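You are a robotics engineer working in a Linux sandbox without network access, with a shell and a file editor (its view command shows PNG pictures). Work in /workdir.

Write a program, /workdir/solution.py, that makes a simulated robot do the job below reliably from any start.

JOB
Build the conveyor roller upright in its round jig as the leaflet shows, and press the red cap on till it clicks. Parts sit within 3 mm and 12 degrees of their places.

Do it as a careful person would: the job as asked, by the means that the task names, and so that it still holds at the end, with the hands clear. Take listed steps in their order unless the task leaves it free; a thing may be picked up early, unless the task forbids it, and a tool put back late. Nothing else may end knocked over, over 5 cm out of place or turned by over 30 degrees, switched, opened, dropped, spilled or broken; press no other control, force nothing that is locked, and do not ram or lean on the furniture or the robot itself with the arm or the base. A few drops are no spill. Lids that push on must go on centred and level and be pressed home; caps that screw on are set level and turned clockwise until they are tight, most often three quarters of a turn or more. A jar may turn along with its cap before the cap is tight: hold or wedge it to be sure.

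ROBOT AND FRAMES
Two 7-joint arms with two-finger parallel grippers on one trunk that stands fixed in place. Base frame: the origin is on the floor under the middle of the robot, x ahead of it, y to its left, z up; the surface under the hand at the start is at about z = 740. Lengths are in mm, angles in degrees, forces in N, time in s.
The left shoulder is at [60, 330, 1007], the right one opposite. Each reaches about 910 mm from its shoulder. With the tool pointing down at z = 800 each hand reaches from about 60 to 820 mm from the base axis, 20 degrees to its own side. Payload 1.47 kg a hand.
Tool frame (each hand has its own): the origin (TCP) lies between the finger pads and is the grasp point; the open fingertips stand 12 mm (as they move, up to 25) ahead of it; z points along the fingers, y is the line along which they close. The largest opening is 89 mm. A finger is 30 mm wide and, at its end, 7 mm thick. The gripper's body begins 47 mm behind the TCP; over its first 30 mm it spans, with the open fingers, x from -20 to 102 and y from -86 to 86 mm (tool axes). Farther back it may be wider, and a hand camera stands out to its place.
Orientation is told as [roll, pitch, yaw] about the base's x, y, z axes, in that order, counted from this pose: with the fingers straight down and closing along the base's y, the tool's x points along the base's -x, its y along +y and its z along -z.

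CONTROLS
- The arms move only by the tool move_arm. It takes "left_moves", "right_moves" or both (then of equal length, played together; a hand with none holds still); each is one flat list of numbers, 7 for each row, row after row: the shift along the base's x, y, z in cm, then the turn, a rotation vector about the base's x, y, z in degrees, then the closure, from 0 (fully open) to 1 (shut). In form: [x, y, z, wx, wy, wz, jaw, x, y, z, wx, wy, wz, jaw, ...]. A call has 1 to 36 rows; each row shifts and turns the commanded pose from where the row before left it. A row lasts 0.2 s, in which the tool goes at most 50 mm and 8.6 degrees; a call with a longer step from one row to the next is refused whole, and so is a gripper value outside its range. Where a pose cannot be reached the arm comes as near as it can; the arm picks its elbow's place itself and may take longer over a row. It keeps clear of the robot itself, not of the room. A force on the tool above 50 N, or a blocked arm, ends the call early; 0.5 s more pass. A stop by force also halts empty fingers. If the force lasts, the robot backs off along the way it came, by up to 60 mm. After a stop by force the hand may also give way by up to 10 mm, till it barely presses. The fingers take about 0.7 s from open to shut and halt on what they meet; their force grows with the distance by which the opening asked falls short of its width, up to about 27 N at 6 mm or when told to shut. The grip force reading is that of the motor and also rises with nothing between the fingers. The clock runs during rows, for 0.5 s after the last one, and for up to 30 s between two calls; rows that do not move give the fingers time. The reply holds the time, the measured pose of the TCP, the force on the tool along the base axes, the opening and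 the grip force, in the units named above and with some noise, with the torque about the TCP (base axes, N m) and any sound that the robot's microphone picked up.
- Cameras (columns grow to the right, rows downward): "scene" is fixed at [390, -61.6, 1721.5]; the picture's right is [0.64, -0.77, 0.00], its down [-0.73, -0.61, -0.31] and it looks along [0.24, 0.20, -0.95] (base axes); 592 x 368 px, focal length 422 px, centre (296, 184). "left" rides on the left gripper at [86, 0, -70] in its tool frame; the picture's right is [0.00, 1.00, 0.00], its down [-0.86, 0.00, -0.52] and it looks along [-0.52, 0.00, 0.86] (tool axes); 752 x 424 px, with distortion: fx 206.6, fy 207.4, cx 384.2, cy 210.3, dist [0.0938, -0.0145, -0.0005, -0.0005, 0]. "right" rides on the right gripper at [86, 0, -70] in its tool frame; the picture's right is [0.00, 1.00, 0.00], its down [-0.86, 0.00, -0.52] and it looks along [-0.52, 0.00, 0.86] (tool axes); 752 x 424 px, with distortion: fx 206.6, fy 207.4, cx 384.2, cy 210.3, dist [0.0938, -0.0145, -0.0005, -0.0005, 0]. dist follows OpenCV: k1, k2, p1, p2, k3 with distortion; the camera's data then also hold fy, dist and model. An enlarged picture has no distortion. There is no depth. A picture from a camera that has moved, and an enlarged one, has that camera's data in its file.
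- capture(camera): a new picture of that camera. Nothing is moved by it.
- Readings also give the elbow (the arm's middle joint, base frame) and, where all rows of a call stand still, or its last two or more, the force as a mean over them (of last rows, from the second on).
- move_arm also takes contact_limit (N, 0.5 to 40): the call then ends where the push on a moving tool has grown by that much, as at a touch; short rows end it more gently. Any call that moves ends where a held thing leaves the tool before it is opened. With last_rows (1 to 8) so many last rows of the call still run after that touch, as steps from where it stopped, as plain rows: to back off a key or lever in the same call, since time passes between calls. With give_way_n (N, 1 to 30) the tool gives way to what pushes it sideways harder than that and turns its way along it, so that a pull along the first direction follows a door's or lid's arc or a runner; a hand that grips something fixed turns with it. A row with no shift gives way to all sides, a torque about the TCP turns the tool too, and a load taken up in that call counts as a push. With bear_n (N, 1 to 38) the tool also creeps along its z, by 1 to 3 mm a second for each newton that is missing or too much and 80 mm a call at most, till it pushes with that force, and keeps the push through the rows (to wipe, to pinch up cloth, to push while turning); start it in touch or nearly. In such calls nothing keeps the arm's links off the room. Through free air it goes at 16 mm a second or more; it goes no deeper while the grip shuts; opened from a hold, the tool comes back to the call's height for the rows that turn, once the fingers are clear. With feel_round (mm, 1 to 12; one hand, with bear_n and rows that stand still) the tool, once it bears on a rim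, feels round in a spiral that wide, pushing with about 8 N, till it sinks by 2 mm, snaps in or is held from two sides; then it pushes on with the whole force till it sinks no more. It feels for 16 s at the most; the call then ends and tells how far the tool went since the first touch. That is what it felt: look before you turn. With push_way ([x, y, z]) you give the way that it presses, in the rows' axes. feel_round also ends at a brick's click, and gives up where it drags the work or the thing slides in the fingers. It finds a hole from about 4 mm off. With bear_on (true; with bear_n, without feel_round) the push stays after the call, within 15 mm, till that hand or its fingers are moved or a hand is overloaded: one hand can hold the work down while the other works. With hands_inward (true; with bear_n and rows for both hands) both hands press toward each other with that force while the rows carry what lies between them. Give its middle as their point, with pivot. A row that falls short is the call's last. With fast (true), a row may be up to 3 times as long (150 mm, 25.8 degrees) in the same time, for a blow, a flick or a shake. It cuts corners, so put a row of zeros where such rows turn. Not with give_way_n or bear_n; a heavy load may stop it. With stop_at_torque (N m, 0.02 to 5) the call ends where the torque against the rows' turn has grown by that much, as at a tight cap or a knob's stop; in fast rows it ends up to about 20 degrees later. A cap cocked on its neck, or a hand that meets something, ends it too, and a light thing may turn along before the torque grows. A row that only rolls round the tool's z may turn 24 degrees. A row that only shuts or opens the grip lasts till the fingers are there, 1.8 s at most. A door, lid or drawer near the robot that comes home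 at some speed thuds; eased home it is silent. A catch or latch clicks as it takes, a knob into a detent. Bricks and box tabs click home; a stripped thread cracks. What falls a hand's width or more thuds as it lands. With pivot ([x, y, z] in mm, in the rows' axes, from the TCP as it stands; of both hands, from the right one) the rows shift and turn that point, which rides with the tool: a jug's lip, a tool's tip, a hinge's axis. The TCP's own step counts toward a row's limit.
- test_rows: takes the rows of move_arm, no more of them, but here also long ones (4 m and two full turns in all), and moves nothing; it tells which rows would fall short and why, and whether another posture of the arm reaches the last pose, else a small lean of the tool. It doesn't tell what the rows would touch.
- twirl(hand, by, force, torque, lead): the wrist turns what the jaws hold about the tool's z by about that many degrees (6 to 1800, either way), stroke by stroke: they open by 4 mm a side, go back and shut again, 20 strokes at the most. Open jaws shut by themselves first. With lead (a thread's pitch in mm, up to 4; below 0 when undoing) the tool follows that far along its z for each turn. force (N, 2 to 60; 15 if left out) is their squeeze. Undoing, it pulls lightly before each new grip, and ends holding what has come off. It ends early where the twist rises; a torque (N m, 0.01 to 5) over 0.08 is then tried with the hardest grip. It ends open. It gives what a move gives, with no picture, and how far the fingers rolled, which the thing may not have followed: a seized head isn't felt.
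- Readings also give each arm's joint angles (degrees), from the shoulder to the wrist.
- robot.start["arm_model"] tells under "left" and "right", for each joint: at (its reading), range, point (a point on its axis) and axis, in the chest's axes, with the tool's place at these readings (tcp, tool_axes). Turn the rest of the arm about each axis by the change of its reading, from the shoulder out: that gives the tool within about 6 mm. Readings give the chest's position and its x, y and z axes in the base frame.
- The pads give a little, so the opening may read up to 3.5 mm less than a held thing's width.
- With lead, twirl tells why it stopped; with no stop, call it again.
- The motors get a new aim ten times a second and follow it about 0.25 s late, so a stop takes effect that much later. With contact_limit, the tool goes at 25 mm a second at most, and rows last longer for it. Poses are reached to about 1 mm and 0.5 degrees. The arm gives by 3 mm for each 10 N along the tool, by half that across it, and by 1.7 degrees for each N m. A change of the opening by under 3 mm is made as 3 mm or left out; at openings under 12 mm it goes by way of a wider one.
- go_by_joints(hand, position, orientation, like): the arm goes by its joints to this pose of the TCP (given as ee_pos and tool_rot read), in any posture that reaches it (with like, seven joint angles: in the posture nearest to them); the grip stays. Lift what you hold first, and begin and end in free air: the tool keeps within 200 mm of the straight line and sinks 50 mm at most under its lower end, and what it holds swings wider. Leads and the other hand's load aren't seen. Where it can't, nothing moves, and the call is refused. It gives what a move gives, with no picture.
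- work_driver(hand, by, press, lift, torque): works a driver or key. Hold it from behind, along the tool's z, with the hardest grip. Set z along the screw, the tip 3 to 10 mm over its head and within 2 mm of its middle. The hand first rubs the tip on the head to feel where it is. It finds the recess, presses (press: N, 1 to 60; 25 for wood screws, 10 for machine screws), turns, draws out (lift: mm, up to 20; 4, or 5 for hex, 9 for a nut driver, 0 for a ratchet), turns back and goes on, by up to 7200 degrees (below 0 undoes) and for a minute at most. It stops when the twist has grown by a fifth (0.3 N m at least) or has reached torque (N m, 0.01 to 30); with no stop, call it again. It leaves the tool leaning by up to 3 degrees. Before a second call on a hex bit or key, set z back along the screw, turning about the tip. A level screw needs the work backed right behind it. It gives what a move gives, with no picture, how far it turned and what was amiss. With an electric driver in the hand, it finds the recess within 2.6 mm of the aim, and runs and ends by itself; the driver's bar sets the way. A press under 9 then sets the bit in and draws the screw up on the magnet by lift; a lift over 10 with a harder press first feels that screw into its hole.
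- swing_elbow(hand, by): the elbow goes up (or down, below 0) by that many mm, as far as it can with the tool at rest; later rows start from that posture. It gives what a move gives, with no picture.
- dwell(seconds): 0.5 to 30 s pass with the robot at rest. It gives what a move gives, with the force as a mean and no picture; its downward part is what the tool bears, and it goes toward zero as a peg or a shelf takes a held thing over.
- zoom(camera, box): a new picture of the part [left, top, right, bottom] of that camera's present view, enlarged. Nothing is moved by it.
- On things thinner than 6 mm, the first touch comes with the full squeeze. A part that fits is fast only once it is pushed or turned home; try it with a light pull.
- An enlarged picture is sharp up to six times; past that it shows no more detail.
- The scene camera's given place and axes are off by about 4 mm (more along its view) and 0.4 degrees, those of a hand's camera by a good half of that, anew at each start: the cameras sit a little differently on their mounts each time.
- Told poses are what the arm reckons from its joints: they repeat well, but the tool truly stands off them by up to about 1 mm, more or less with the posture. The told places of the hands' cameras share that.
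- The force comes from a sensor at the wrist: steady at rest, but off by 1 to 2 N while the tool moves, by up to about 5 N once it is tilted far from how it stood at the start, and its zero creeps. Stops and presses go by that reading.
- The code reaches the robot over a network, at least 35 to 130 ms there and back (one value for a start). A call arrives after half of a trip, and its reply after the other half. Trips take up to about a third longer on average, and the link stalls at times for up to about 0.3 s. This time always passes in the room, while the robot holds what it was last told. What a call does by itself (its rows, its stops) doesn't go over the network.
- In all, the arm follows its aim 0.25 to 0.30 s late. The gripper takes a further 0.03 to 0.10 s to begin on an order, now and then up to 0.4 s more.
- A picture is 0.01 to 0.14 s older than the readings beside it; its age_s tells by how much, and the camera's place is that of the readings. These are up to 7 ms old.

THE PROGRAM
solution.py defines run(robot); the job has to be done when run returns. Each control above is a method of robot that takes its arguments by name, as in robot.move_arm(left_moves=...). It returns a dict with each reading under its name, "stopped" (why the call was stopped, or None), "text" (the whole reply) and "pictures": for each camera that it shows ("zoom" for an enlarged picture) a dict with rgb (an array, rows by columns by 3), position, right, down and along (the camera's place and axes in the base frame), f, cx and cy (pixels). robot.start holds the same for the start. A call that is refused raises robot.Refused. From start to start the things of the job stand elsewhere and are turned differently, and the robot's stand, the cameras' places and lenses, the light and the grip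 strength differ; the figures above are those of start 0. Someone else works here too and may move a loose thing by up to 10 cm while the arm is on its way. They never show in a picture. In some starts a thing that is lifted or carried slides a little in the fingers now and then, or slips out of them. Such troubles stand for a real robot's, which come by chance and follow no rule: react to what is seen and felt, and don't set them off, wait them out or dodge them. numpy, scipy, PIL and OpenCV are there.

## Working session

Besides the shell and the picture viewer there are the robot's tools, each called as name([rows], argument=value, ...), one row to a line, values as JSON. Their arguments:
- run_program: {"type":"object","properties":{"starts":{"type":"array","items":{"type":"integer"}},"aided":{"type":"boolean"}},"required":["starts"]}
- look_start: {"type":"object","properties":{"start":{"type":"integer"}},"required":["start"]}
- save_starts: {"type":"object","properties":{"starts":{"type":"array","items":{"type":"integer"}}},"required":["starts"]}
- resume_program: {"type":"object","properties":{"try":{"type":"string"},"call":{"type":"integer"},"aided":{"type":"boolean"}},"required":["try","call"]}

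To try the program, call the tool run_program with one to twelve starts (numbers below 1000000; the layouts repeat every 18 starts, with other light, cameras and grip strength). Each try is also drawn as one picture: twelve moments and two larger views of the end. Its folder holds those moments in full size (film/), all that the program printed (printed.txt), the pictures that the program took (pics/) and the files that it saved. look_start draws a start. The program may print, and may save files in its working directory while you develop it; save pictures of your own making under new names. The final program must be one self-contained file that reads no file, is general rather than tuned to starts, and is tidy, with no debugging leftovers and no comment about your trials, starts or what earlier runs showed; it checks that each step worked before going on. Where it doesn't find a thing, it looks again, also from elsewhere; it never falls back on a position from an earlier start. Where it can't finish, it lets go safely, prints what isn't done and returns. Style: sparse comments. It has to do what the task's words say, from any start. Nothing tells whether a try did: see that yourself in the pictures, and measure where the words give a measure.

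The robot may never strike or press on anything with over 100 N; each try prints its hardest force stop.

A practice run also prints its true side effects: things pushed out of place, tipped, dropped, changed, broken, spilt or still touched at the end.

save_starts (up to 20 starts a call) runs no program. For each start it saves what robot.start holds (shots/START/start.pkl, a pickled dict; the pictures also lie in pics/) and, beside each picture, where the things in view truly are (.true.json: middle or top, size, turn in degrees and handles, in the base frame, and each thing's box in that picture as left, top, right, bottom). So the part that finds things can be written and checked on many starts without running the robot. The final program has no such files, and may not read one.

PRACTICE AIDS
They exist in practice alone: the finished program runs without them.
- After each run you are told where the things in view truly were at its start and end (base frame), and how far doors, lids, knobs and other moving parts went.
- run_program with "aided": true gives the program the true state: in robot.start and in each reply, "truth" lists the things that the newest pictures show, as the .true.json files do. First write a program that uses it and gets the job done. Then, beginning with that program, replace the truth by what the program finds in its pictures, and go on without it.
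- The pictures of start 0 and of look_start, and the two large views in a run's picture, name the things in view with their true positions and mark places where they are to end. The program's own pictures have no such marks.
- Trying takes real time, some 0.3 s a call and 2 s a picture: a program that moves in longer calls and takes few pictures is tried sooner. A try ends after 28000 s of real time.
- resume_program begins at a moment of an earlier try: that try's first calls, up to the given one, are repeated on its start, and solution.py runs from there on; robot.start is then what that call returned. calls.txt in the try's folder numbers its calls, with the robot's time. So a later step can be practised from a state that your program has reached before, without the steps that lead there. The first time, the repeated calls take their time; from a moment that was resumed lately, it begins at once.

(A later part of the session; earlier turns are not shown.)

run_program(starts=[30,35,44,45,46,47], aided=true)

```text
start 30: the program ran to its end; ended at 619 s after 316 calls; force stops 0; side effects: none; picture: runs/043_start30/film.png
truly, at the start (base frame, mm): round roller jig middle [676.0, -54.0, 766.0], turned -90.0 degrees; six-sided roller shaft middle [600.0, 39.0, 767.0], turned -80.0 degrees; black conveyor wheel middle [593.0, 238.0, 753.0], turned 93.0 degrees; long white spacer middle [537.0, 119.0, 764.0], turned -14.0 degrees; black conveyor wheel middle [522.0, 197.0, 752.0], turned -97.0 degrees; short blue spacer middle [713.0, -264.0, 757.0], turned 25.0 degrees; black conveyor wheel middle [519.0, 55.0, 752.0], turned 149.0 degrees; orange drive gear middle [521.0, -113.0, 753.0], turned 161.0 degrees; yellow bearing bush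 middle [666.0, 126.0, 753.0], turned -59.0 degrees; red retaining cap middle [727.0, -179.0, 753.0], turned -73.0 degrees; blue resist-coated plate middle [192.0, 660.0, 1052.0], turned -90.0 degrees; blue resist-coated plate middle [162.0, 660.0, 1052.0], turned -90.0 degrees
truly, at the end (base frame, mm): round roller jig middle [676.0, -54.0, 766.0], turned -90.0 degrees; six-sided roller shaft middle [676.0, -54.0, 847.0], turned -9.0 degrees; black conveyor wheel middle [593.0, 238.0, 753.0], turned 93.0 degrees; long white spacer middle [643.0, -53.0, 783.0], turned 85.0 degrees; black conveyor wheel middle [522.0, 197.0, 752.0], turned -97.0 degrees; short blue spacer middle [713.0, -264.0, 757.0], turned 25.0 degrees; black conveyor wheel middle [676.0, -54.0, 798.0], turned 171.0 degrees; orange drive gear middle [521.0, -113.0, 753.0], turned 161.0 degrees; yellow bearing bush middle [666.0, 126.0, 753.0], turned -59.0 degrees; red retaining cap middle [727.0, -179.0, 753.0], turned -73.0 degrees; plate cassette middle [140.0, 660.0, 979.0], turned -90.0 degrees
Setback: the left hand was stopped: stopped in row 10 (left hand): the held thing left the tool; the commanded pose is now the measured one.
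Setback: no hand can get at the white spacer.
Setback: no hand can get at the white spacer.
Setback: no hand can get at the white spacer.
Setback: no hand can get at the white spacer.
Setback: no hand can get at the white spacer.
Setback: no hand can get at the white spacer.
Setback: no hand can get at the white spacer.
Setback: no hand can get at the white spacer.
Setback: no hand can get at the white spacer.
Not done: white spacer, black wheel, blue spacer, black wheel, orange gear, yellow bush, red cap.

start 35: the program ran to its end; ended at 695 s after 390 calls; force stops 0; side effects: none; picture: runs/043_start35/film.png
truly, at the start (base frame, mm): round roller jig middle [480.0, -244.0, 766.0], turned -95.0 degrees; six-sided roller shaft middle [550.0, -11.0, 767.0], turned -25.0 degrees; black conveyor wheel middle [664.0, -10.0, 753.0], turned -94.0 degrees; long white spacer middle [615.0, -80.0, 764.0], turned -4.0 degrees; black conveyor wheel middle [480.0, 140.0, 753.0], turned -77.0 degrees; short blue spacer middle [632.0, -284.0, 757.0], turned -70.0 degrees; black conveyor wheel middle [587.0, 322.0, 753.0], turned 140.0 degrees; orange drive gear middle [477.0, -17.0, 754.0], turned 162.0 degrees; yellow bearing bush middle [766.0, -41.0, 753.0], turned -64.0 degrees; red retaining cap middle [699.0, -81.0, 753.0], turned -13.0 degrees; roller kit board middle [625.0, -10.0, 754.0], turned -90.0 degrees
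truly, at the end (base frame, mm): round roller jig middle [480.0, -244.0, 766.0], turned -95.0 degrees; six-sided roller shaft middle [480.0, -244.0, 847.0], turned -82.0 degrees; black conveyor wheel middle [480.0, -244.0, 798.0], turned -140.0 degrees; long white spacer middle [480.0, -245.0, 823.0], turned -23.0 degrees; black conveyor wheel middle [480.0, -244.0, 848.0], turned -145.0 degrees; short blue spacer middle [480.0, -244.0, 866.0], turned -111.0 degrees; black conveyor wheel middle [480.0, -244.0, 884.0], turned 38.0 degrees; orange drive gear middle [480.0, -245.0, 899.0], turned 98.0 degrees; yellow bearing bush middle [480.0, -244.0, 914.0], turned -34.0 degrees; red retaining cap middle [480.0, -244.0, 929.0], turned -17.0 degrees; blue resist-coated plate middle [172.0, 610.0, 1052.0], turned -90.0 degrees; blue resist-coated plate middle [142.0, 610.0, 1052.0], turned -90.0 degrees; blue resist-coated plate middle [112.0, 610.0, 1052.0], turned -90.0 degrees; plate cassette middle [90.0, 610.0, 979.0], turned -90.0 degrees

start 44: the program ran to its end; ended at 649 s after 381 calls; force stops 0; side effects: none; picture: runs/043_start44/film.png
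truly, at the start (base frame, mm): round roller jig middle [794.0, -88.0, 766.0], turned 85.0 degrees; six-sided roller shaft middle [600.0, -11.0, 767.0], turned -135.0 degrees; black conveyor wheel middle [592.0, 216.0, 753.0], turned -113.0 degrees; long white spacer middle [741.0, -270.0, 764.0], turned 9.0 degrees; black conveyor wheel middle [678.0, 108.0, 753.0], turned 77.0 degrees; short blue spacer middle [542.0, 61.0, 757.0], turned 145.0 degrees; black conveyor wheel middle [680.0, 270.0, 753.0], turned -23.0 degrees; orange drive gear middle [516.0, -172.0, 751.0], turned -63.0 degrees; yellow bearing bush middle [606.0, -138.0, 753.0], turned 42.0 degrees; red retaining cap middle [705.0, -211.0, 753.0], turned -64.0 degrees; roller kit board middle [675.0, -10.0, 754.0], turned -90.0 degrees
truly, at the end (base frame, mm): round roller jig middle [794.0, -88.0, 766.0], turned 85.0 degrees; six-sided roller shaft middle [794.0, -88.0, 847.0], turned 0.0 degrees; black conveyor wheel middle [794.0, -88.0, 848.0], turned 179.0 degrees; long white spacer middle [794.0, -88.0, 823.0], turned 19.0 degrees; black conveyor wheel middle [794.0, -88.0, 798.0], turned 61.0 degrees; short blue spacer middle [795.0, -88.0, 866.0], turned 125.0 degrees; black conveyor wheel middle [795.0, -88.0, 884.0], turned -60.0 degrees; orange drive gear middle [794.0, -88.0, 899.0], turned -57.0 degrees; yellow bearing bush middle [795.0, -88.0, 914.0], turned 42.0 degrees; red retaining cap middle [794.0, -88.0, 929.0], turned -54.0 degrees

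start 45: the program ran to its end; ended at 685 s after 392 calls; force stops 0; side effects: none; picture: runs/043_start45/film.png
truly, at the start (base frame, mm): round roller jig middle [679.0, 332.0, 766.0], turned -165.0 degrees; six-sided roller shaft middle [600.0, 40.0, 767.0], turned -87.0 degrees; black conveyor wheel middle [658.0, 212.0, 753.0], turned 28.0 degrees; long white spacer middle [662.0, 138.0, 764.0], turned 103.0 degrees; black conveyor wheel middle [510.0, -32.0, 749.0], turned 1.0 degrees; short blue spacer middle [505.0, -202.0, 749.0], turned -88.0 degrees; black conveyor wheel middle [580.0, 292.0, 753.0], turned 83.0 degrees; orange drive gear middle [718.0, 13.0, 754.0], turned 59.0 degrees; yellow bearing bush middle [728.0, 101.0, 753.0], turned 11.0 degrees; red retaining cap middle [817.0, -64.0, 753.0], turned -147.0 degrees; roller kit board middle [675.0, 40.0, 754.0], turned -90.0 degrees; plate cassette middle [140.0, 660.0, 979.0], turned -90.0 degrees
truly, at the end (base frame, mm): round roller jig middle [679.0, 332.0, 766.0], turned -166.0 degrees; six-sided roller shaft middle [679.0, 332.0, 847.0], turned 19.0 degrees; black conveyor wheel middle [680.0, 332.0, 848.0], turned 19.0 degrees; long white spacer middle [679.0, 332.0, 823.0], turned 131.0 degrees; black conveyor wheel middle [679.0, 332.0, 884.0], turned 79.0 degrees; short blue spacer middle [680.0, 332.0, 866.0], turned 25.0 degrees; black conveyor wheel middle [679.0, 332.0, 798.0], turned 86.0 degrees; orange drive gear middle [679.0, 332.0, 899.0], turned 78.0 degrees; yellow bearing bush middle [679.0, 332.0, 914.0], turned 31.0 degrees; red retaining cap middle [679.0, 332.0, 929.0], turned -87.0 degrees; plate cassette middle [140.0, 660.0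, 979.0], turned -90.0 degrees

start 46: the program ran to its end; ended at 769 s after 454 calls; force stops 0; side effects: none; picture: runs/043_start46/film.png
truly, at the start (base frame, mm): round roller jig middle [575.0, 197.0, 766.0], turned -14.0 degrees; six-sided roller shaft middle [600.0, -11.0, 767.0], turned -53.0 degrees; black conveyor wheel middle [542.0, 85.0, 753.0], turned -55.0 degrees; long white spacer middle [572.0, -138.0, 764.0], turned 59.0 degrees; black conveyor wheel middle [700.0, 68.0, 753.0], turned 169.0 degrees; short blue spacer middle [615.0, -230.0, 757.0], turned 146.0 degrees; black conveyor wheel middle [538.0, -4.0, 753.0], turned 104.0 degrees; orange drive gear middle [520.0, -196.0, 753.0], turned 148.0 degrees; yellow bearing bush middle [684.0, -303.0, 753.0], turned 126.0 degrees; red retaining cap middle [842.0, -85.0, 748.0], turned 96.0 degrees; roller kit board middle [675.0, -10.0, 754.0], turned -90.0 degrees; blue resist-coated plate middle [222.0, 610.0, 1052.0], turned -90.0 degrees; blue resist-coated plate middle [192.0, 610.0, 1052.0], turned -90.0 degrees; blue resist-coated plate middle [162.0, 610.0, 1052.0], turned -90.0 degrees; plate cassette middle [140.0, 610.0, 979.0], turned -90.0 degrees
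truly, at the end (base frame, mm): round roller jig middle [575.0, 197.0, 766.0], turned -13.0 degrees; six-sided roller shaft middle [576.0, 197.0, 847.0], turned 13.0 degrees; black conveyor wheel middle [576.0, 197.0, 798.0], turned 13.0 degrees; long white spacer middle [576.0, 197.0, 823.0], turned 140.0 degrees; black conveyor wheel middle [576.0, 197.0, 848.0], turned -109.0 degrees; short blue spacer middle [576.0, 197.0, 866.0], turned -124.0 degrees; black conveyor wheel middle [576.0, 197.0, 884.0], turned 128.0 degrees; orange drive gear middle [576.0, 197.0, 899.0], turned -167.0 degrees; yellow bearing bush middle [576.0, 196.0, 914.0], turned -121.0 degrees; red retaining cap middle [576.0, 197.0, 929.0], turned 145.0 degrees; plate cassette middle [140.0, 610.0, 979.0], turned -90.0 degrees
Setback: the right hand was stopped: stopped in row 7 (right hand): the held thing left the tool; the commanded pose is now the measured one.

start 47: the program ran to its end; ended at 648 s after 374 calls; force stops 0; side effects: none; picture: runs/043_start47/film.png
truly, at the start (base frame, mm): round roller jig middle [706.0, -92.0, 766.0], turned 31.0 degrees; six-sided roller shaft middle [600.0, -11.0, 767.0], turned -102.0 degrees; black conveyor wheel middle [649.0, 156.0, 753.0], turned -16.0 degrees; long white spacer middle [591.0, -240.0, 764.0], turned -157.0 degrees; black conveyor wheel middle [685.0, 303.0, 753.0], turned 78.0 degrees; short blue spacer middle [820.0, -33.0, 757.0], turned 94.0 degrees; black conveyor wheel middle [730.0, 74.0, 753.0], turned -49.0 degrees; orange drive gear middle [762.0, -284.0, 754.0], turned 147.0 degrees; yellow bearing bush middle [550.0, -288.0, 753.0], turned -164.0 degrees; red retaining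 cap middle [634.0, -202.0, 753.0], turned 105.0 degrees; roller kit board middle [675.0, -10.0, 754.0], turned -90.0 degrees
truly, at the end (base frame, mm): round roller jig middle [706.0, -92.0, 766.0], turned 31.0 degrees; six-sided roller shaft middle [706.0, -92.0, 847.0], turned -10.0 degrees; black conveyor wheel middle [707.0, -92.0, 848.0], turned -71.0 degrees; long white spacer middle [707.0, -92.0, 823.0], turned -146.0 degrees; black conveyor wheel middle [706.0, -92.0, 884.0], turned 51.0 degrees; short blue spacer middle [707.0, -92.0, 866.0], turned 104.0 degrees; black conveyor wheel middle [706.0, -92.0, 798.0], turned -71.0 degrees; orange drive gear middle [706.0, -92.0, 899.0], turned 170.0 degrees; yellow bearing bush middle [706.0, -92.0, 914.0], turned -153.0 degrees; red retaining cap middle [706.0, -92.0, 929.0], turned 105.0 degrees
```

```bash
cd /workdir && sed -n 1,620p dev/final.py
```

```text
"""Builds the conveyor roller in its jig.

Parts are pinched with the fingers' corners and the hand leaning, so that the hand's
camera looks down the bore and the hand can follow each part down the shaft.
Lengths are in mm, angles in degrees.
"""
import re
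from contextlib import suppress
from dataclasses import dataclass, field, replace
from functools import lru_cache
from itertools import product

import cv2
import numpy as np
from scipy import ndimage
from scipy.spatial.transform import Rotation

UP = np.array([0.0, 0.0, 1.0])
TOOL_AT_REST = np.diag([-1.0, 1.0, -1.0])
LEAN = 47.0
SKIM = 1.2
HOVER = 50.0
FULL_OPENING = 89.0
CAMERA_PLACE = np.array([86.0, 0.0, -70.7])
CAMERA_AXES = np.array([[0.0, 1.0, 0.0], [-0.8563, 0.0, -0.5165], [-0.5165, 0.0, 0.8563]])


class Setback(Exception):
    """A step did not work, and may be tried again."""


class OutOfReach(Setback):
    """An arm did not get to where it was sent."""


class GiveUp(Exception):
    """The job cannot be finished."""


# ---------------------------------------------------------------- geometry

def unit(v):
    v = np.asarray(v, float)
    return v / np.linalg.norm(v, axis=-1, keepdims=True)


def length(v):
    return float(np.linalg.norm(v))


def turn(vector):
    return cv2.Rodrigues(np.radians(np.asarray(vector, float)))[0]


def turn_of(matrix):
    return np.degrees(Rotation.from_matrix(matrix).as_rotvec())


def turn_between(a, b):
    axis = np.cross(a, b)
    angle = np.degrees(np.arctan2(length(axis), a @ b))
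    return turn(axis / max(length(axis), 1e-9) * angle)


def heading(azimuth):
    return np.array([np.cos(np.radians(azimuth)), np.sin(np.radians(azimuth)), 0.0])


def azimuth_of(v):
    return float(np.degrees(np.arctan2(v[1], v[0])))


def tilt_of(axis):
    return float(np.degrees(np.arccos(np.clip(axis[2], -1, 1))))


def wrap(angle, period=360.0):
    return (angle + period / 2) % period - period / 2


def leaning(azimuth, lean=LEAN):
    """Tool axes with the fingers leaning toward the azimuth and the camera on the far side."""
    c, s = np.cos(np.radians(lean)), np.sin(np.radians(lean))
    x, z = c * heading(azimuth) + s * UP, s * heading(azimuth) - c * UP
    return np.column_stack([x, np.cross(z, x), z])


def upright_lean(axis):
    """The hand's lean at which an axis, given in the tool frame, stands upright."""
    return float(np.degrees(np.arctan2(axis[0], -axis[2])))


def tip_reach(opening):
    return np.sqrt(52.0 ** 2 - (opening / 2 - 10) ** 2) - 27.0


def finger_corner(opening):
    """The corner of the pads that is lowest in a leaning hand, in the tool frame."""
    return np.array([-15.0, 0.0, tip_reach(opening)])


# ---------------------------------------------------------------- arms

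class Kinematics:
    def __init__(self, start, side):
        model = start["arm_model"][side]
        chest, axes = np.array(start["chest position"]), np.array(start["chest axes"])
        self.zero = np.array(model["at"])
        self.limits = np.array(model["range"]).T
        self.points = np.array(model["point"]) @ axes + chest
        self.axes = unit(np.array(model["axis"]) @ axes)
        self.tcp = np.array(model["tcp"]) @ axes + chest
        self.tool = (np.array(model["tool_axes"]) @ axes).T
        self.shoulder = self.points[0]
        to_wrist = (self.points[5] - self.tcp) @ self.tool
        self.hand_length, self.wrist_offset = -to_wrist[2], length(to_wrist[:2])
        self.outward = np.sign(self.shoulder[1] - chest[1])

    def forward(self, joints):
        rot, shift, points, axes = np.eye(3), np.zeros(3), [], []
        for point, axis, change in zip(self.points, self.axes, joints - self.zero):
            points.append(rot @ point + shift)
            axes.append(rot @ axis)
            step = turn(axis * change)
            shift = shift + rot @ (point - step @ point)
            rot = rot @ step
        return rot @ self.tcp + shift, rot @ self.tool, np.array(points), np.array(axes)

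    def wrist(self, pos, rot):
        """About where the back of the hand and the wrist, which is set off to its side, are for a pose."""
        back = pos - self.hand_length * rot[:, 2]
        return back, back + self.wrist_offset * rot[:, :2] @ unit((self.shoulder - back) @ rot[:, :2])

    def elbow_out(self, points):
        return self.outward * (points[3, 1] - self.shoulder[1])

    def bulge(self, *postures):
        """How far out the elbow gets on a way through the postures."""
        return max(self.elbow_out(self.forward(joints)[2])
                   for a, b in zip(postures, postures[1:]) for joints in np.linspace(a, b, 7))

    def solve(self, pos, rot, seed):
        """Joints for a pose, with the elbow up and off the room at the robot's side."""
        joints = np.array(seed, float)
        liking = np.diag([0.0, 0.0, 1.0, 0.0, 0.45, 0.0, 0.0])
        for _ in range(60):
            at, axes_at, points, axes = self.forward(joints)
            miss = np.r_[pos - at, 4 * turn_of(rot @ axes_at.T)]
            pose_rates = np.vstack([np.radians(np.cross(axes, at - points)).T, 4 * axes.T])
            out = max(self.elbow_out(points) + 10, 0.0)
            out_rates = np.zeros(7)
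            if out:
                out_rates[:3] = self.outward * np.radians(np.cross(axes, points[3] - points))[:3, 1]
            step = np.linalg.lstsq(np.vstack([20 * pose_rates, liking, 2 * out_rates, np.eye(7)]),
                                   np.r_[20 * miss, -liking @ joints, -2 * out, np.zeros(7)], rcond=None)[0]
            step *= min(1.0, 15 / max(np.abs(step).max(), 1e-9))
            joints = np.clip(joints + step, self.limits[0] + 6, self.limits[1] - 6)
            if np.abs(step).max() < 0.2:
                break
        stretch = length(points[5] - points[0])
        if length(miss) > 1.5 or self.elbow_out(points) > 25 or stretch > 644 or abs(joints[2]) > 48:
            return None
        return joints, length(liking @ joints) + max(stretch - 620, 0)

    def postures(self, pos, rot):
        """The distinct postures for a pose, the easiest first."""
        bearing = azimuth_of(pos - self.shoulder)
        twist = wrap(bearing - azimuth_of(np.cross(UP, rot[:, 1])))
        bend = 55 - np.degrees(np.arcsin(rot[:, 2] @ heading(bearing)))
        side = -self.outward
        solved = [self.solve(pos, rot, [side * bearing, 25, 0, 105, roll, pitch, side * twist - roll])
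                  for roll, pitch in ((0, bend), (60, bend), (-60, bend), (110, 30), (-110, 30))]
        found = []
        for joints, _ in sorted(filter(None, solved), key=lambda solution: solution[1]):
            if all(abs(joints[4] - other[4]) > 30 for other in found):
                found.append(joints)
        return found

    def follow(self, joints, *poses, margin=3):
        """The joints after straight moves through poses, made with the least motion as the robot does it.
        None if the elbow would swing out or a joint would come within a margin of its limit."""
        allowed = max(32, self.elbow_out(self.forward(joints)[2]) + 1)
        for pos, rot in poses:
            for _ in range(70):
                at, axes_at, points, axes = self.forward(joints)
                miss = np.r_[pos - at, 4 * turn_of(rot @ axes_at.T)]
                if length(miss) < 0.1 or self.elbow_out(points) > allowed:
                    break
                rates = np.vstack([np.radians(np.cross(axes, at - points)).T, 4 * axes.T])
                step = np.linalg.lstsq(rates, miss * min(1.0, 12 / length(miss)), rcond=None)[0]
                joints = np.clip(joints + np.clip(step, -10, 10), self.limits[0] + 3, self.limits[1] - 3)
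            if length(miss) >= 0.1 or np.any((joints < self.limits[0] + margin) | (joints > self.limits[1] - margin)):
                return None
        return joints

    def route(self, joints, pos, rot, beyond=None):
        """The postures by which the arm gets to a pose with its elbow kept in.
        From there a straight move is to lead on to the posture `beyond`."""
        goals = self.postures(pos, rot)
        if beyond is None:
            goals = goals[:1]
        else:
            ends = [self.follow(goal, self.forward(beyond)[:2]) for goal in goals]
            fitting = [goal for goal, end in zip(goals, ends) if end is not None and abs(end[4] - beyond[4]) < 60]
            goals = [goal for goal in (self.follow(beyond, (pos, rot)), *fitting) if goal is not None] or goals[:1]
        rolls = np.arange(7) % 2 == 0
        routes = [stops + [goal] for goal in goals
                  for stops in ([], [np.where(rolls, goal, joints)], [np.where(rolls, joints, goal)])
                  if all(self.forward(stop)[0][0] > 250 for stop in stops)]
        return min(routes, default=None, key=lambda route: (
            max(self.bulge(joints, *route), 45) + 10 * len(route) + max(abs(route[-1][2]) - 30, 0)))


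class Arm:
    def __init__(self, robot, side):
        self.robot, self.side = robot, side
        self.kinematics = Kinematics(robot.start, side)
        self.lens = robot.start["pictures"][side]
        self.mount, self.unloaded = np.zeros(3), np.zeros(3)
        self.opening = FULL_OPENING
        self.parked = self.clicked = False
        self.unreached = []
        self.note(robot.start)
        self.aim, self.aim_rot = self.pos, self.rot

    def note(self, reply):
        def reading(name):
            return np.array(reply[f"{self.side}_{name}"], float)
        self.pos = reading("ee_pos")
        self.rot = Rotation.from_euler("xyz", reading("tool_rot"), degrees=True).as_matrix() @ TOOL_AT_REST
        self.force = reading("mean force" if f"{self.side}_mean force" in reply else "force")
        self.width = float(reading("grip_width"))
        self.joints = reading("joint angles")
        self.stopped = reply["stopped"]
        self.fell_short = "out of reach" in reply["text"]
        self.clicked |= bool(re.search(r"heard:.*(snap|click)", reply["text"]))

    def move(self, pos=None, rot=None, opening=None, step=40.0, rest=0, **options):
        """A straight move. Returns False if it was stopped on the way."""
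        pos = self.aim if pos is None else np.asarray(pos, float)
        rot = self.aim_rot if rot is None else rot
        self.opening = self.opening if opening is None else min(opening, FULL_OPENING)
        closure = 1 - self.opening / FULL_OPENING
        start, shift, spin = self.aim, pos - self.aim, turn_of(rot @ self.aim_rot.T)
        count = int(max(1, np.ceil(length(shift) / step), np.ceil(length(spin) / min(7.0, step))))
        rows = [[*shift / count / 10, *spin / count, closure]] * count + [[0] * 6 + [closure]] * rest
        self.aim, self.aim_rot = pos, rot
        for first in range(0, len(rows), 36):
            flat = [float(v) for row in rows[first:first + 36] for v in row]
            self.note(self.robot.move_arm(**{f"{self.side}_moves": flat}, **options))
            if self.stopped:
                if length(spin) > 1 or length(shift) < 1:
                    self.aim, self.aim_rot = self.pos, self.rot
                else:
                    self.aim = start + unit(shift) * ((self.pos - start) @ unit(shift))
                return False
            if self.fell_short:
                self.aim, self.aim_rot = self.pos, self.rot
                if length(pos - self.pos) > 10 or length(turn_of(rot @ self.rot.T)) > 6:
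                    self.fail(pos, rot)
                break
        return True

    def fail(self, pos, rot):
        self.unreached.append((pos, rot))
        raise OutOfReach(f"the {self.side} arm does not reach {np.round(pos)}")

    def go(self, pos=None, rot=None, **options):
        """A straight move that is meant to touch nothing."""
        if not self.move(pos, rot, **options):
            raise Setback(f"the {self.side} hand was stopped: {self.stopped}")

    def shift(self, by, **options):
        return self.move(self.aim + by, **options)

    def press_down(self, force, rows=6, aside=0.0):
        """Bears straight down with a force. Returns how far the hand sank."""
        before, force = self.pos[2], float(np.clip(force + self.unloaded[2], 1, 38))
        self.move(self.aim + aside, rest=rows - 1, bear_n=force, push_way=[0, 0, -1])
        self.aim = self.pos
        return before - self.pos[2]

    def ease_in(self):
        """Presses a held pin into the hole under it, giving way where the hole's edge pushes it aside."""
        push = np.zeros(3)
        for _ in range(9):
            sunk = self.press_down(7, aside=push / max(5, length(push) / 0.7))
            push = (self.force - self.unloaded) * [1, 1, 0]
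            if sunk < 2 and length(push) < 1.2:
                break

    def settle(self, pos, rot=None, within=0.5):
        """Moves to pos and takes out what the joints' friction leaves."""
        self.go(pos, rot, step=20, rest=2)
        for _ in range(4):
            if length((pos - self.pos)[:2]) < within:
                break
            self.go(self.aim + 0.7 * (pos - self.pos), rest=2)
        self.unloaded = self.force

    def travel(self, pos, rot, beyond=None):
        """A move by the joints through free air."""
        route = self.kinematics.route(self.joints, pos, rot, beyond)
        if route is None:
            self.fail(pos, rot)
        self.parked = False
        *stops, joints = route
        for between in stops:
            self.swing_by(between, pos)
        for stages in (1, 4, 12):
            for between in np.linspace(self.joints, joints, stages + 1)[1:-1]:
                self.swing_by(between, pos)
            if self.try_swing(pos, rot, joints):
                return
        self.go(pos, rot)

    def swing_by(self, joints, goal):
        at, axes, _, _ = self.kinematics.forward(joints)
        at[2] = max(at[2], min(goal[2], self.pos[2]))
        self.try_swing(at, axes, joints)

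    def try_swing(self, pos, rot, joints):
        angles = Rotation.from_matrix(rot @ TOOL_AT_REST).as_euler("xyz", degrees=True)
        try:
            self.note(self.robot.go_by_joints(hand=self.side, position=pos.tolist(), orientation=angles.tolist(),
                                              like=joints.tolist()))
        except self.robot.Refused:
            return False
        self.aim, self.aim_rot = (self.pos, self.rot) if self.stopped else (pos, rot)
        if self.stopped:
            raise Setback(f"the {self.side} arm was stopped: {self.stopped}")
        return True

    def look(self, point, zoom):
        """An enlarged picture round a point."""
        x, y, depth = CAMERA_AXES @ ((point - self.pos) @ self.rot - CAMERA_PLACE - self.mount)
        square = (x * x + y * y) / depth ** 2
        bend = 1 + np.dot(self.lens.get("dist", [0, 0])[:2], [square, square ** 2])
        middle = np.array([self.lens["cx"], self.lens["cy"]]) + self.lens["f"] * bend * np.array([x, y]) / depth
        size = np.array(self.lens["rgb"].shape[1::-1], float)
        half = size / 2 / zoom
        middle = np.clip(middle, half + 0.01, size - half - 0.01)
        box = np.r_[middle - half, middle + half].tolist()
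        picture = self.robot.zoom(camera=self.side, box=box)["pictures"]["zoom"]
        rot = np.column_stack([picture["right"], picture["down"], picture["along"]]) @ CAMERA_AXES
        return View(picture, self.pos + rot @ (CAMERA_PLACE + self.mount), (self.pos, rot, self.width))



# ---------------------------------------------------------------- pictures

class View:
    """An enlarged (so undistorted) picture, with the hand's pose and opening if a hand took it."""

    def __init__(self, picture, position=None, hand=None):
        self.rgb = np.asarray(picture["rgb"], np.float32)
        self.position = np.array(picture["position"] if position is None else position, float)
        self.axes = np.array([picture["right"], picture["down"], picture["along"]], float)
        self.focal = picture["f"]
        self.middle = np.array([picture["cx"], picture["cy"]]) - 0.5
        self.size = np.array(self.rgb.shape[1::-1])
        self.hand = hand
        self.fields = {}

    def project(self, points):
        local = (points - self.position) @ self.axes.T
        return self.middle + self.focal * local[..., :2] / np.maximum(local[..., 2:], 1.0)

    def onto(self, pixels, z):
        """Where the lines of sight through pixels meet a level plane."""
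        rays = (pixels - self.middle) / self.focal @ self.axes[:2] + self.axes[2]
        return self.position + rays * (z - self.position[2]) / rays[..., 2:]

    def scale(self, point):
        """Pixels a millimetre."""
        return self.focal / max((point - self.position) @ self.axes[2], 1.0)

    def sample(self, image, points):
        grid = self.project(points).astype(np.float32)
        return cv2.remap(image, grid, None, cv2.INTER_LINEAR)

    def edges(self, blur):
        """Edge normals as doubled angles, with faint and strong edges made about equal."""
        if not self.fields:
            soft = cv2.GaussianBlur(np.sqrt(self.rgb + 8), (0, 0), 1.0)
            gx, gy = (cv2.Sobel(soft, cv2.CV_32F, *order, scale=1 / 8) for order in ((1, 0), (0, 1)))
            xx, yy, xy = (gx * gx).sum(2), (gy * gy).sum(2), (gx * gy).sum(2)
            level = cv2.dilate(xx + yy, np.ones((5, 5))) + 8 * np.median(xx + yy) + 0.004
            self.fields[0] = np.dstack([xx - yy, 2 * xy]) / level[..., None]
        blur = round(2 * blur) / 2
        if blur not in self.fields:
            self.fields[blur] = cv2.GaussianBlur(self.fields[0], (0, 0), blur) * float(np.hypot(1, blur))
        return self.fields[blur]

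    def shows(self, points):
        """Which points are in the picture and not behind the fingers or the gripper's body."""
        pixels = self.project(points)
        seen = np.all((pixels > 3) & (pixels < self.size - 4), axis=-1)
        if self.hand:
            pos, rot, opening = self.hand
            eye, local = (self.position - pos) @ rot, (points - pos) @ rot
            for low, high in hand_boxes(opening):
                with np.errstate(divide="ignore", invalid="ignore"):
                    a, b = (low - eye) / (local - eye), (high - eye) / (local - eye)
                enter, leave = np.minimum(a, b).max(-1), np.maximum(a, b).min(-1)
                seen &= ~((enter < leave) & (enter < 1) & (leave > 0))
        return seen


def hand_boxes(opening):
    """The fingers, their links and the gripper's body as boxes in the tool frame."""
    half, tip = opening / 2, tip_reach(opening)
    boxes = [([-25, -52, -150], [27, 52, -45])]
    for low, high in (([-16, half, tip - 41], [16, half + 8, tip + 0.5]),
                      ([-10, half, tip - 56], [10, half + 17, tip - 7]),
                      ([-15, half + 6, -75], [15, half * 0.75 + 53, tip - 44])):
        boxes += [(low, high), ([low[0], -high[1], low[2]], [high[0], -low[1], high[2]])]
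    return np.array(boxes, float)


# ---------------------------------------------------------------- fitting shapes to pictures

@dataclass
class Pose:
    """A thing's middle and axes: z along its bore, x square to a flat if it is six-sided."""
    middle: np.ndarray
    rot: np.ndarray = field(default_factory=lambda: np.eye(3))
    match: float = 0.0

    @property
    def axis(self):
        return self.rot[:, 2]

    def at(self, height):
        return self.middle + height * self.axis

    def changed(self, change):
        return Pose(self.middle + change[:3], turn(change[3:]) @ self.rot)

    def inside(self, pos, rot):
        return Pose((self.middle - pos) @ rot, rot.T @ self.rot, self.match)

    def carried(self, pos, rot):
        return Pose(pos + rot @ self.middle, rot @ self.rot, self.match)


def line(a, b, count):
    """Points of an edge, each with the edge's direction."""
    a, b = np.array(a, float), np.array(b, float)
    return np.stack([np.linspace(a, b, count), np.tile(unit(b - a), (count, 1))], 1)


@lru_cache
def ring(radius, height, count=None):
    count = count or int(np.clip(6 * radius, 24, 60))
    angle = np.linspace(0, 2 * np.pi, count, endpoint=False)
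    c, s, zero = np.cos(angle), np.sin(angle), np.zeros(count)
    return np.stack([np.c_[radius * c, radius * s, zero + height], np.c_[-s, c, zero]], 1)


@lru_cache
def hexagon(across, height):
    sides = [(heading(a) * across / 2 + height * UP, heading(a + 90) * across * 0.24) for a in range(0, 360, 60)]
    return np.concatenate([line(middle - half, middle + half, 8) for middle, half in sides])


@lru_cache
def toothed(count, root, tip, height):
    flanks = [line([root + 0.8, side * 2.2, height], [tip - 0.6, side * 1.35, height], 2) for side in (-1, 1)]
    tooth = np.concatenate(flanks + [ring(tip, height, 1), ring(root, height, 1) @ turn(UP * 180 / count)])
    return np.concatenate([tooth @ turn(UP * 360 * k / count) for k in range(count)])


@dataclass(frozen=True)
class Shape:
    """A turned part. Heights count from its middle."""
    barrels: tuple          # radius, bottom, top
    rings: tuple            # radius, height
    hexagons: tuple = ()    # width across flats, height
    bore: float = 0.0
    teeth: tuple = ()       # count, root radius, tip radius, height of the faces
    prism: tuple = ()       # width across flats, bottom, top

    def outline(self, eye):
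        """The edges that are seen from a place in the part's own frame."""
        edges = [ring(*r) for r in self.rings] + [hexagon(*h) for h in self.hexagons]
        away = length(eye[:2])
        uprights = [(radius, azimuth_of(eye) + side * np.degrees(np.arccos(radius / away)), bottom, top)
                    for radius, bottom, top in self.barrels if away > radius for side in (-1, 1)]
        if self.prism:
            uprights += [(self.prism[0] / np.sqrt(3), angle, *self.prism[1:]) for angle in range(30, 360, 60)]
        for radius, angle, bottom, top in uprights:
            count = int(min((top - bottom) * away / length(eye) / 1.2, 40))
            if count > 1:
                edges.append(line(*(radius * heading(angle) + z * UP for z in (bottom + 1, top - 1)), count))
        if self.teeth:
            edges.append(toothed(*self.teeth) * np.array([1, 1, np.sign(eye[2])]))
        edges = np.concatenate(edges)
        return edges[~self.hides(edges[:, 0], eye)]

    def hides(self, points, eye):
        ray = eye - points
        ray[np.abs(ray) < 1e-6] = 1e-6
        nearest = -(points * ray)[:, :2].sum(1) / (ray * ray)[:, :2].sum(1)
        hidden = np.zeros(len(points), bool)
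        cores = ((self.prism[0] / 2 + 0.4, *self.prism[1:]),) if self.prism else ()
        for radius, bottom, top in self.barrels + cores:
            faces = [(z - points[:, 2]) / ray[:, 2] for z in (bottom + 0.1, top - 0.1)]
            enter, leave = np.clip(np.sort(faces, 0), 0, 1)
            closest = np.clip(nearest, enter, leave)
            off = [np.hypot(*(points + t[:, None] * ray)[:, :2].T) for t in (closest, enter, leave)]
            hidden |= (enter < leave) & (off[0] < radius - 0.05) & (np.maximum(off[1], off[2]) > self.bore + 0.05)
        return hidden


def matches(views, shape, pose, changes, blur):
    """How well the shape's edges lie on edges in the pictures, for each small change (shift, turn) of its pose."""
    total, count = np.zeros(len(changes)), 0
    spins = Rotation.from_rotvec(changes[:, 3:], degrees=True).as_matrix().transpose(0, 2, 1)
    for view in views:
        edges = shape.outline((view.position - pose.middle) @ pose.rot) @ pose.rot.T
        edges = edges[view.shows(edges[:, 0] + pose.middle)]
        if len(edges):
            points = edges[:, 0] @ spins + (pose.middle + changes[:, :3])[:, None]
            way = view.project(edges[:, 0] + pose.middle + 0.1 * edges[:, 1]) - view.project(edges[:, 0] + pose.middle)
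            angle = 2 * np.arctan2(way[:, 1], way[:, 0])
            found = view.sample(view.edges(blur * view.scale(pose.middle)), points)
            total -= found[..., 0] @ np.cos(angle) + found[..., 1] @ np.sin(angle)
            count += len(edges)
    return total / max(count, 30)


def rows_of(spread):
    spread = np.diag(spread) if np.ndim(spread) == 1 else np.array(spread)
    return spread[np.any(spread != 0, axis=1)]


def fit(views, shape, guess, spread, blurs=(1.2, 0.6, 0.3, 0.1), trust=0.004):
    """The pose that suits the pictures best. The rows of `spread` are the changes to be reckoned with."""
    spread = rows_of(spread)
    random = np.random.default_rng(0)
    mean, scatter = np.zeros(len(spread)), np.eye(len(spread))
    pose = guess
    for blur in blurs:
        scatter = 1.5 * scatter + 0.003 * np.eye(len(spread))
        for _ in range(5):
            steps = random.multivariate_normal(0 * mean, scatter, 70 * len(spread))
            merit = matches(views, shape, pose, steps @ spread, blur) - trust * ((mean + steps) ** 2).sum(1)
            best = steps[np.argsort(-merit)[:8 * len(spread)]]
            mean, scatter = mean + best.mean(0), 0.7 * best.T @ best / len(best) + 0.15 * scatter
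            pose = pose.changed(best.mean(0) @ spread)
    pose.match = match_of(views, shape, pose)
    return pose


def fit_closely(views, shape, guess, spread):
    """Like fit, for a good guess, from which edges near by must not draw the shape away."""
    spread = rows_of(spread)
    steps = np.random.default_rng(0).normal(size=(500 * len(spread), len(spread)))
    merit = matches(views, shape, guess, steps @ spread, 0.25) - 0.004 * (steps ** 2).sum(1)
    start = guess.changed(steps[merit.argmax()] @ spread)
    return best_of(fit(views, shape, start, spread / 3, blurs=(0.2, 0.1)), fit(views, shape, guess, spread))


def best_of(*poses):
    return max(poses, key=lambda pose: pose.match)


def match_of(views, shape, pose, blur=0.15):
    return float(matches(views, shape, pose, np.zeros((1, 6)), blur)[0])


def fit_flats(views, shape, pose):
    """Finds how a six-sided thing is turned, and fits it anew."""
    pose = max((Pose(pose.middle, pose.rot @ turn(UP * angle)) for angle in range(-30, 30, 2)),
               key=lambda turned: match_of(views, shape, turned, 0.25))
    return fit(views, shape, pose, along(pose.rot, [0.3, 0.3, 0.5, 1.5, 1.5, 2]), blurs=(0.25, 0.1))


def along(rot, spread):
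    """Shifts along, and turns about, the given axes."""
    return np.diag(spread) @ np.kron(np.eye(2), rot.T)


class Pads:
    """The free edges of the finger pads, in the tool frame."""

    def __init__(self, opening):
        tip, half = tip_reach(opening), opening / 2 + 0.5
        self.edges = np.concatenate([edge for y in (-half, half) for edge in (
            line([-11, y, tip], [11, y, tip], 24), line([-15, y, tip - 4], [-15, y, tip - 32], 24))])

    def outline(self, eye):
        return self.edges


def best_fit(views, shape, guesses, spread, **options):
    return best_of(*(fit(views, shape, guess, spread, **options) for guess in guesses))


# ---------------------------------------------------------------- the parts

@dataclass(frozen=True)
class Part:
    name: str
    colour: str
    width: float
    height: float
    shape: Shape
    reversible: bool = True
    sure: float = 0.6       # a match that leaves no doubt

    @property
    def six_sided(self):
        return bool(self.shape.hexagons)

    def span(self, held):
        """The width between the fingers for a pose in the tool frame."""
        return self.height if abs(held.axis[1]) > 0.7 else self.width
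```

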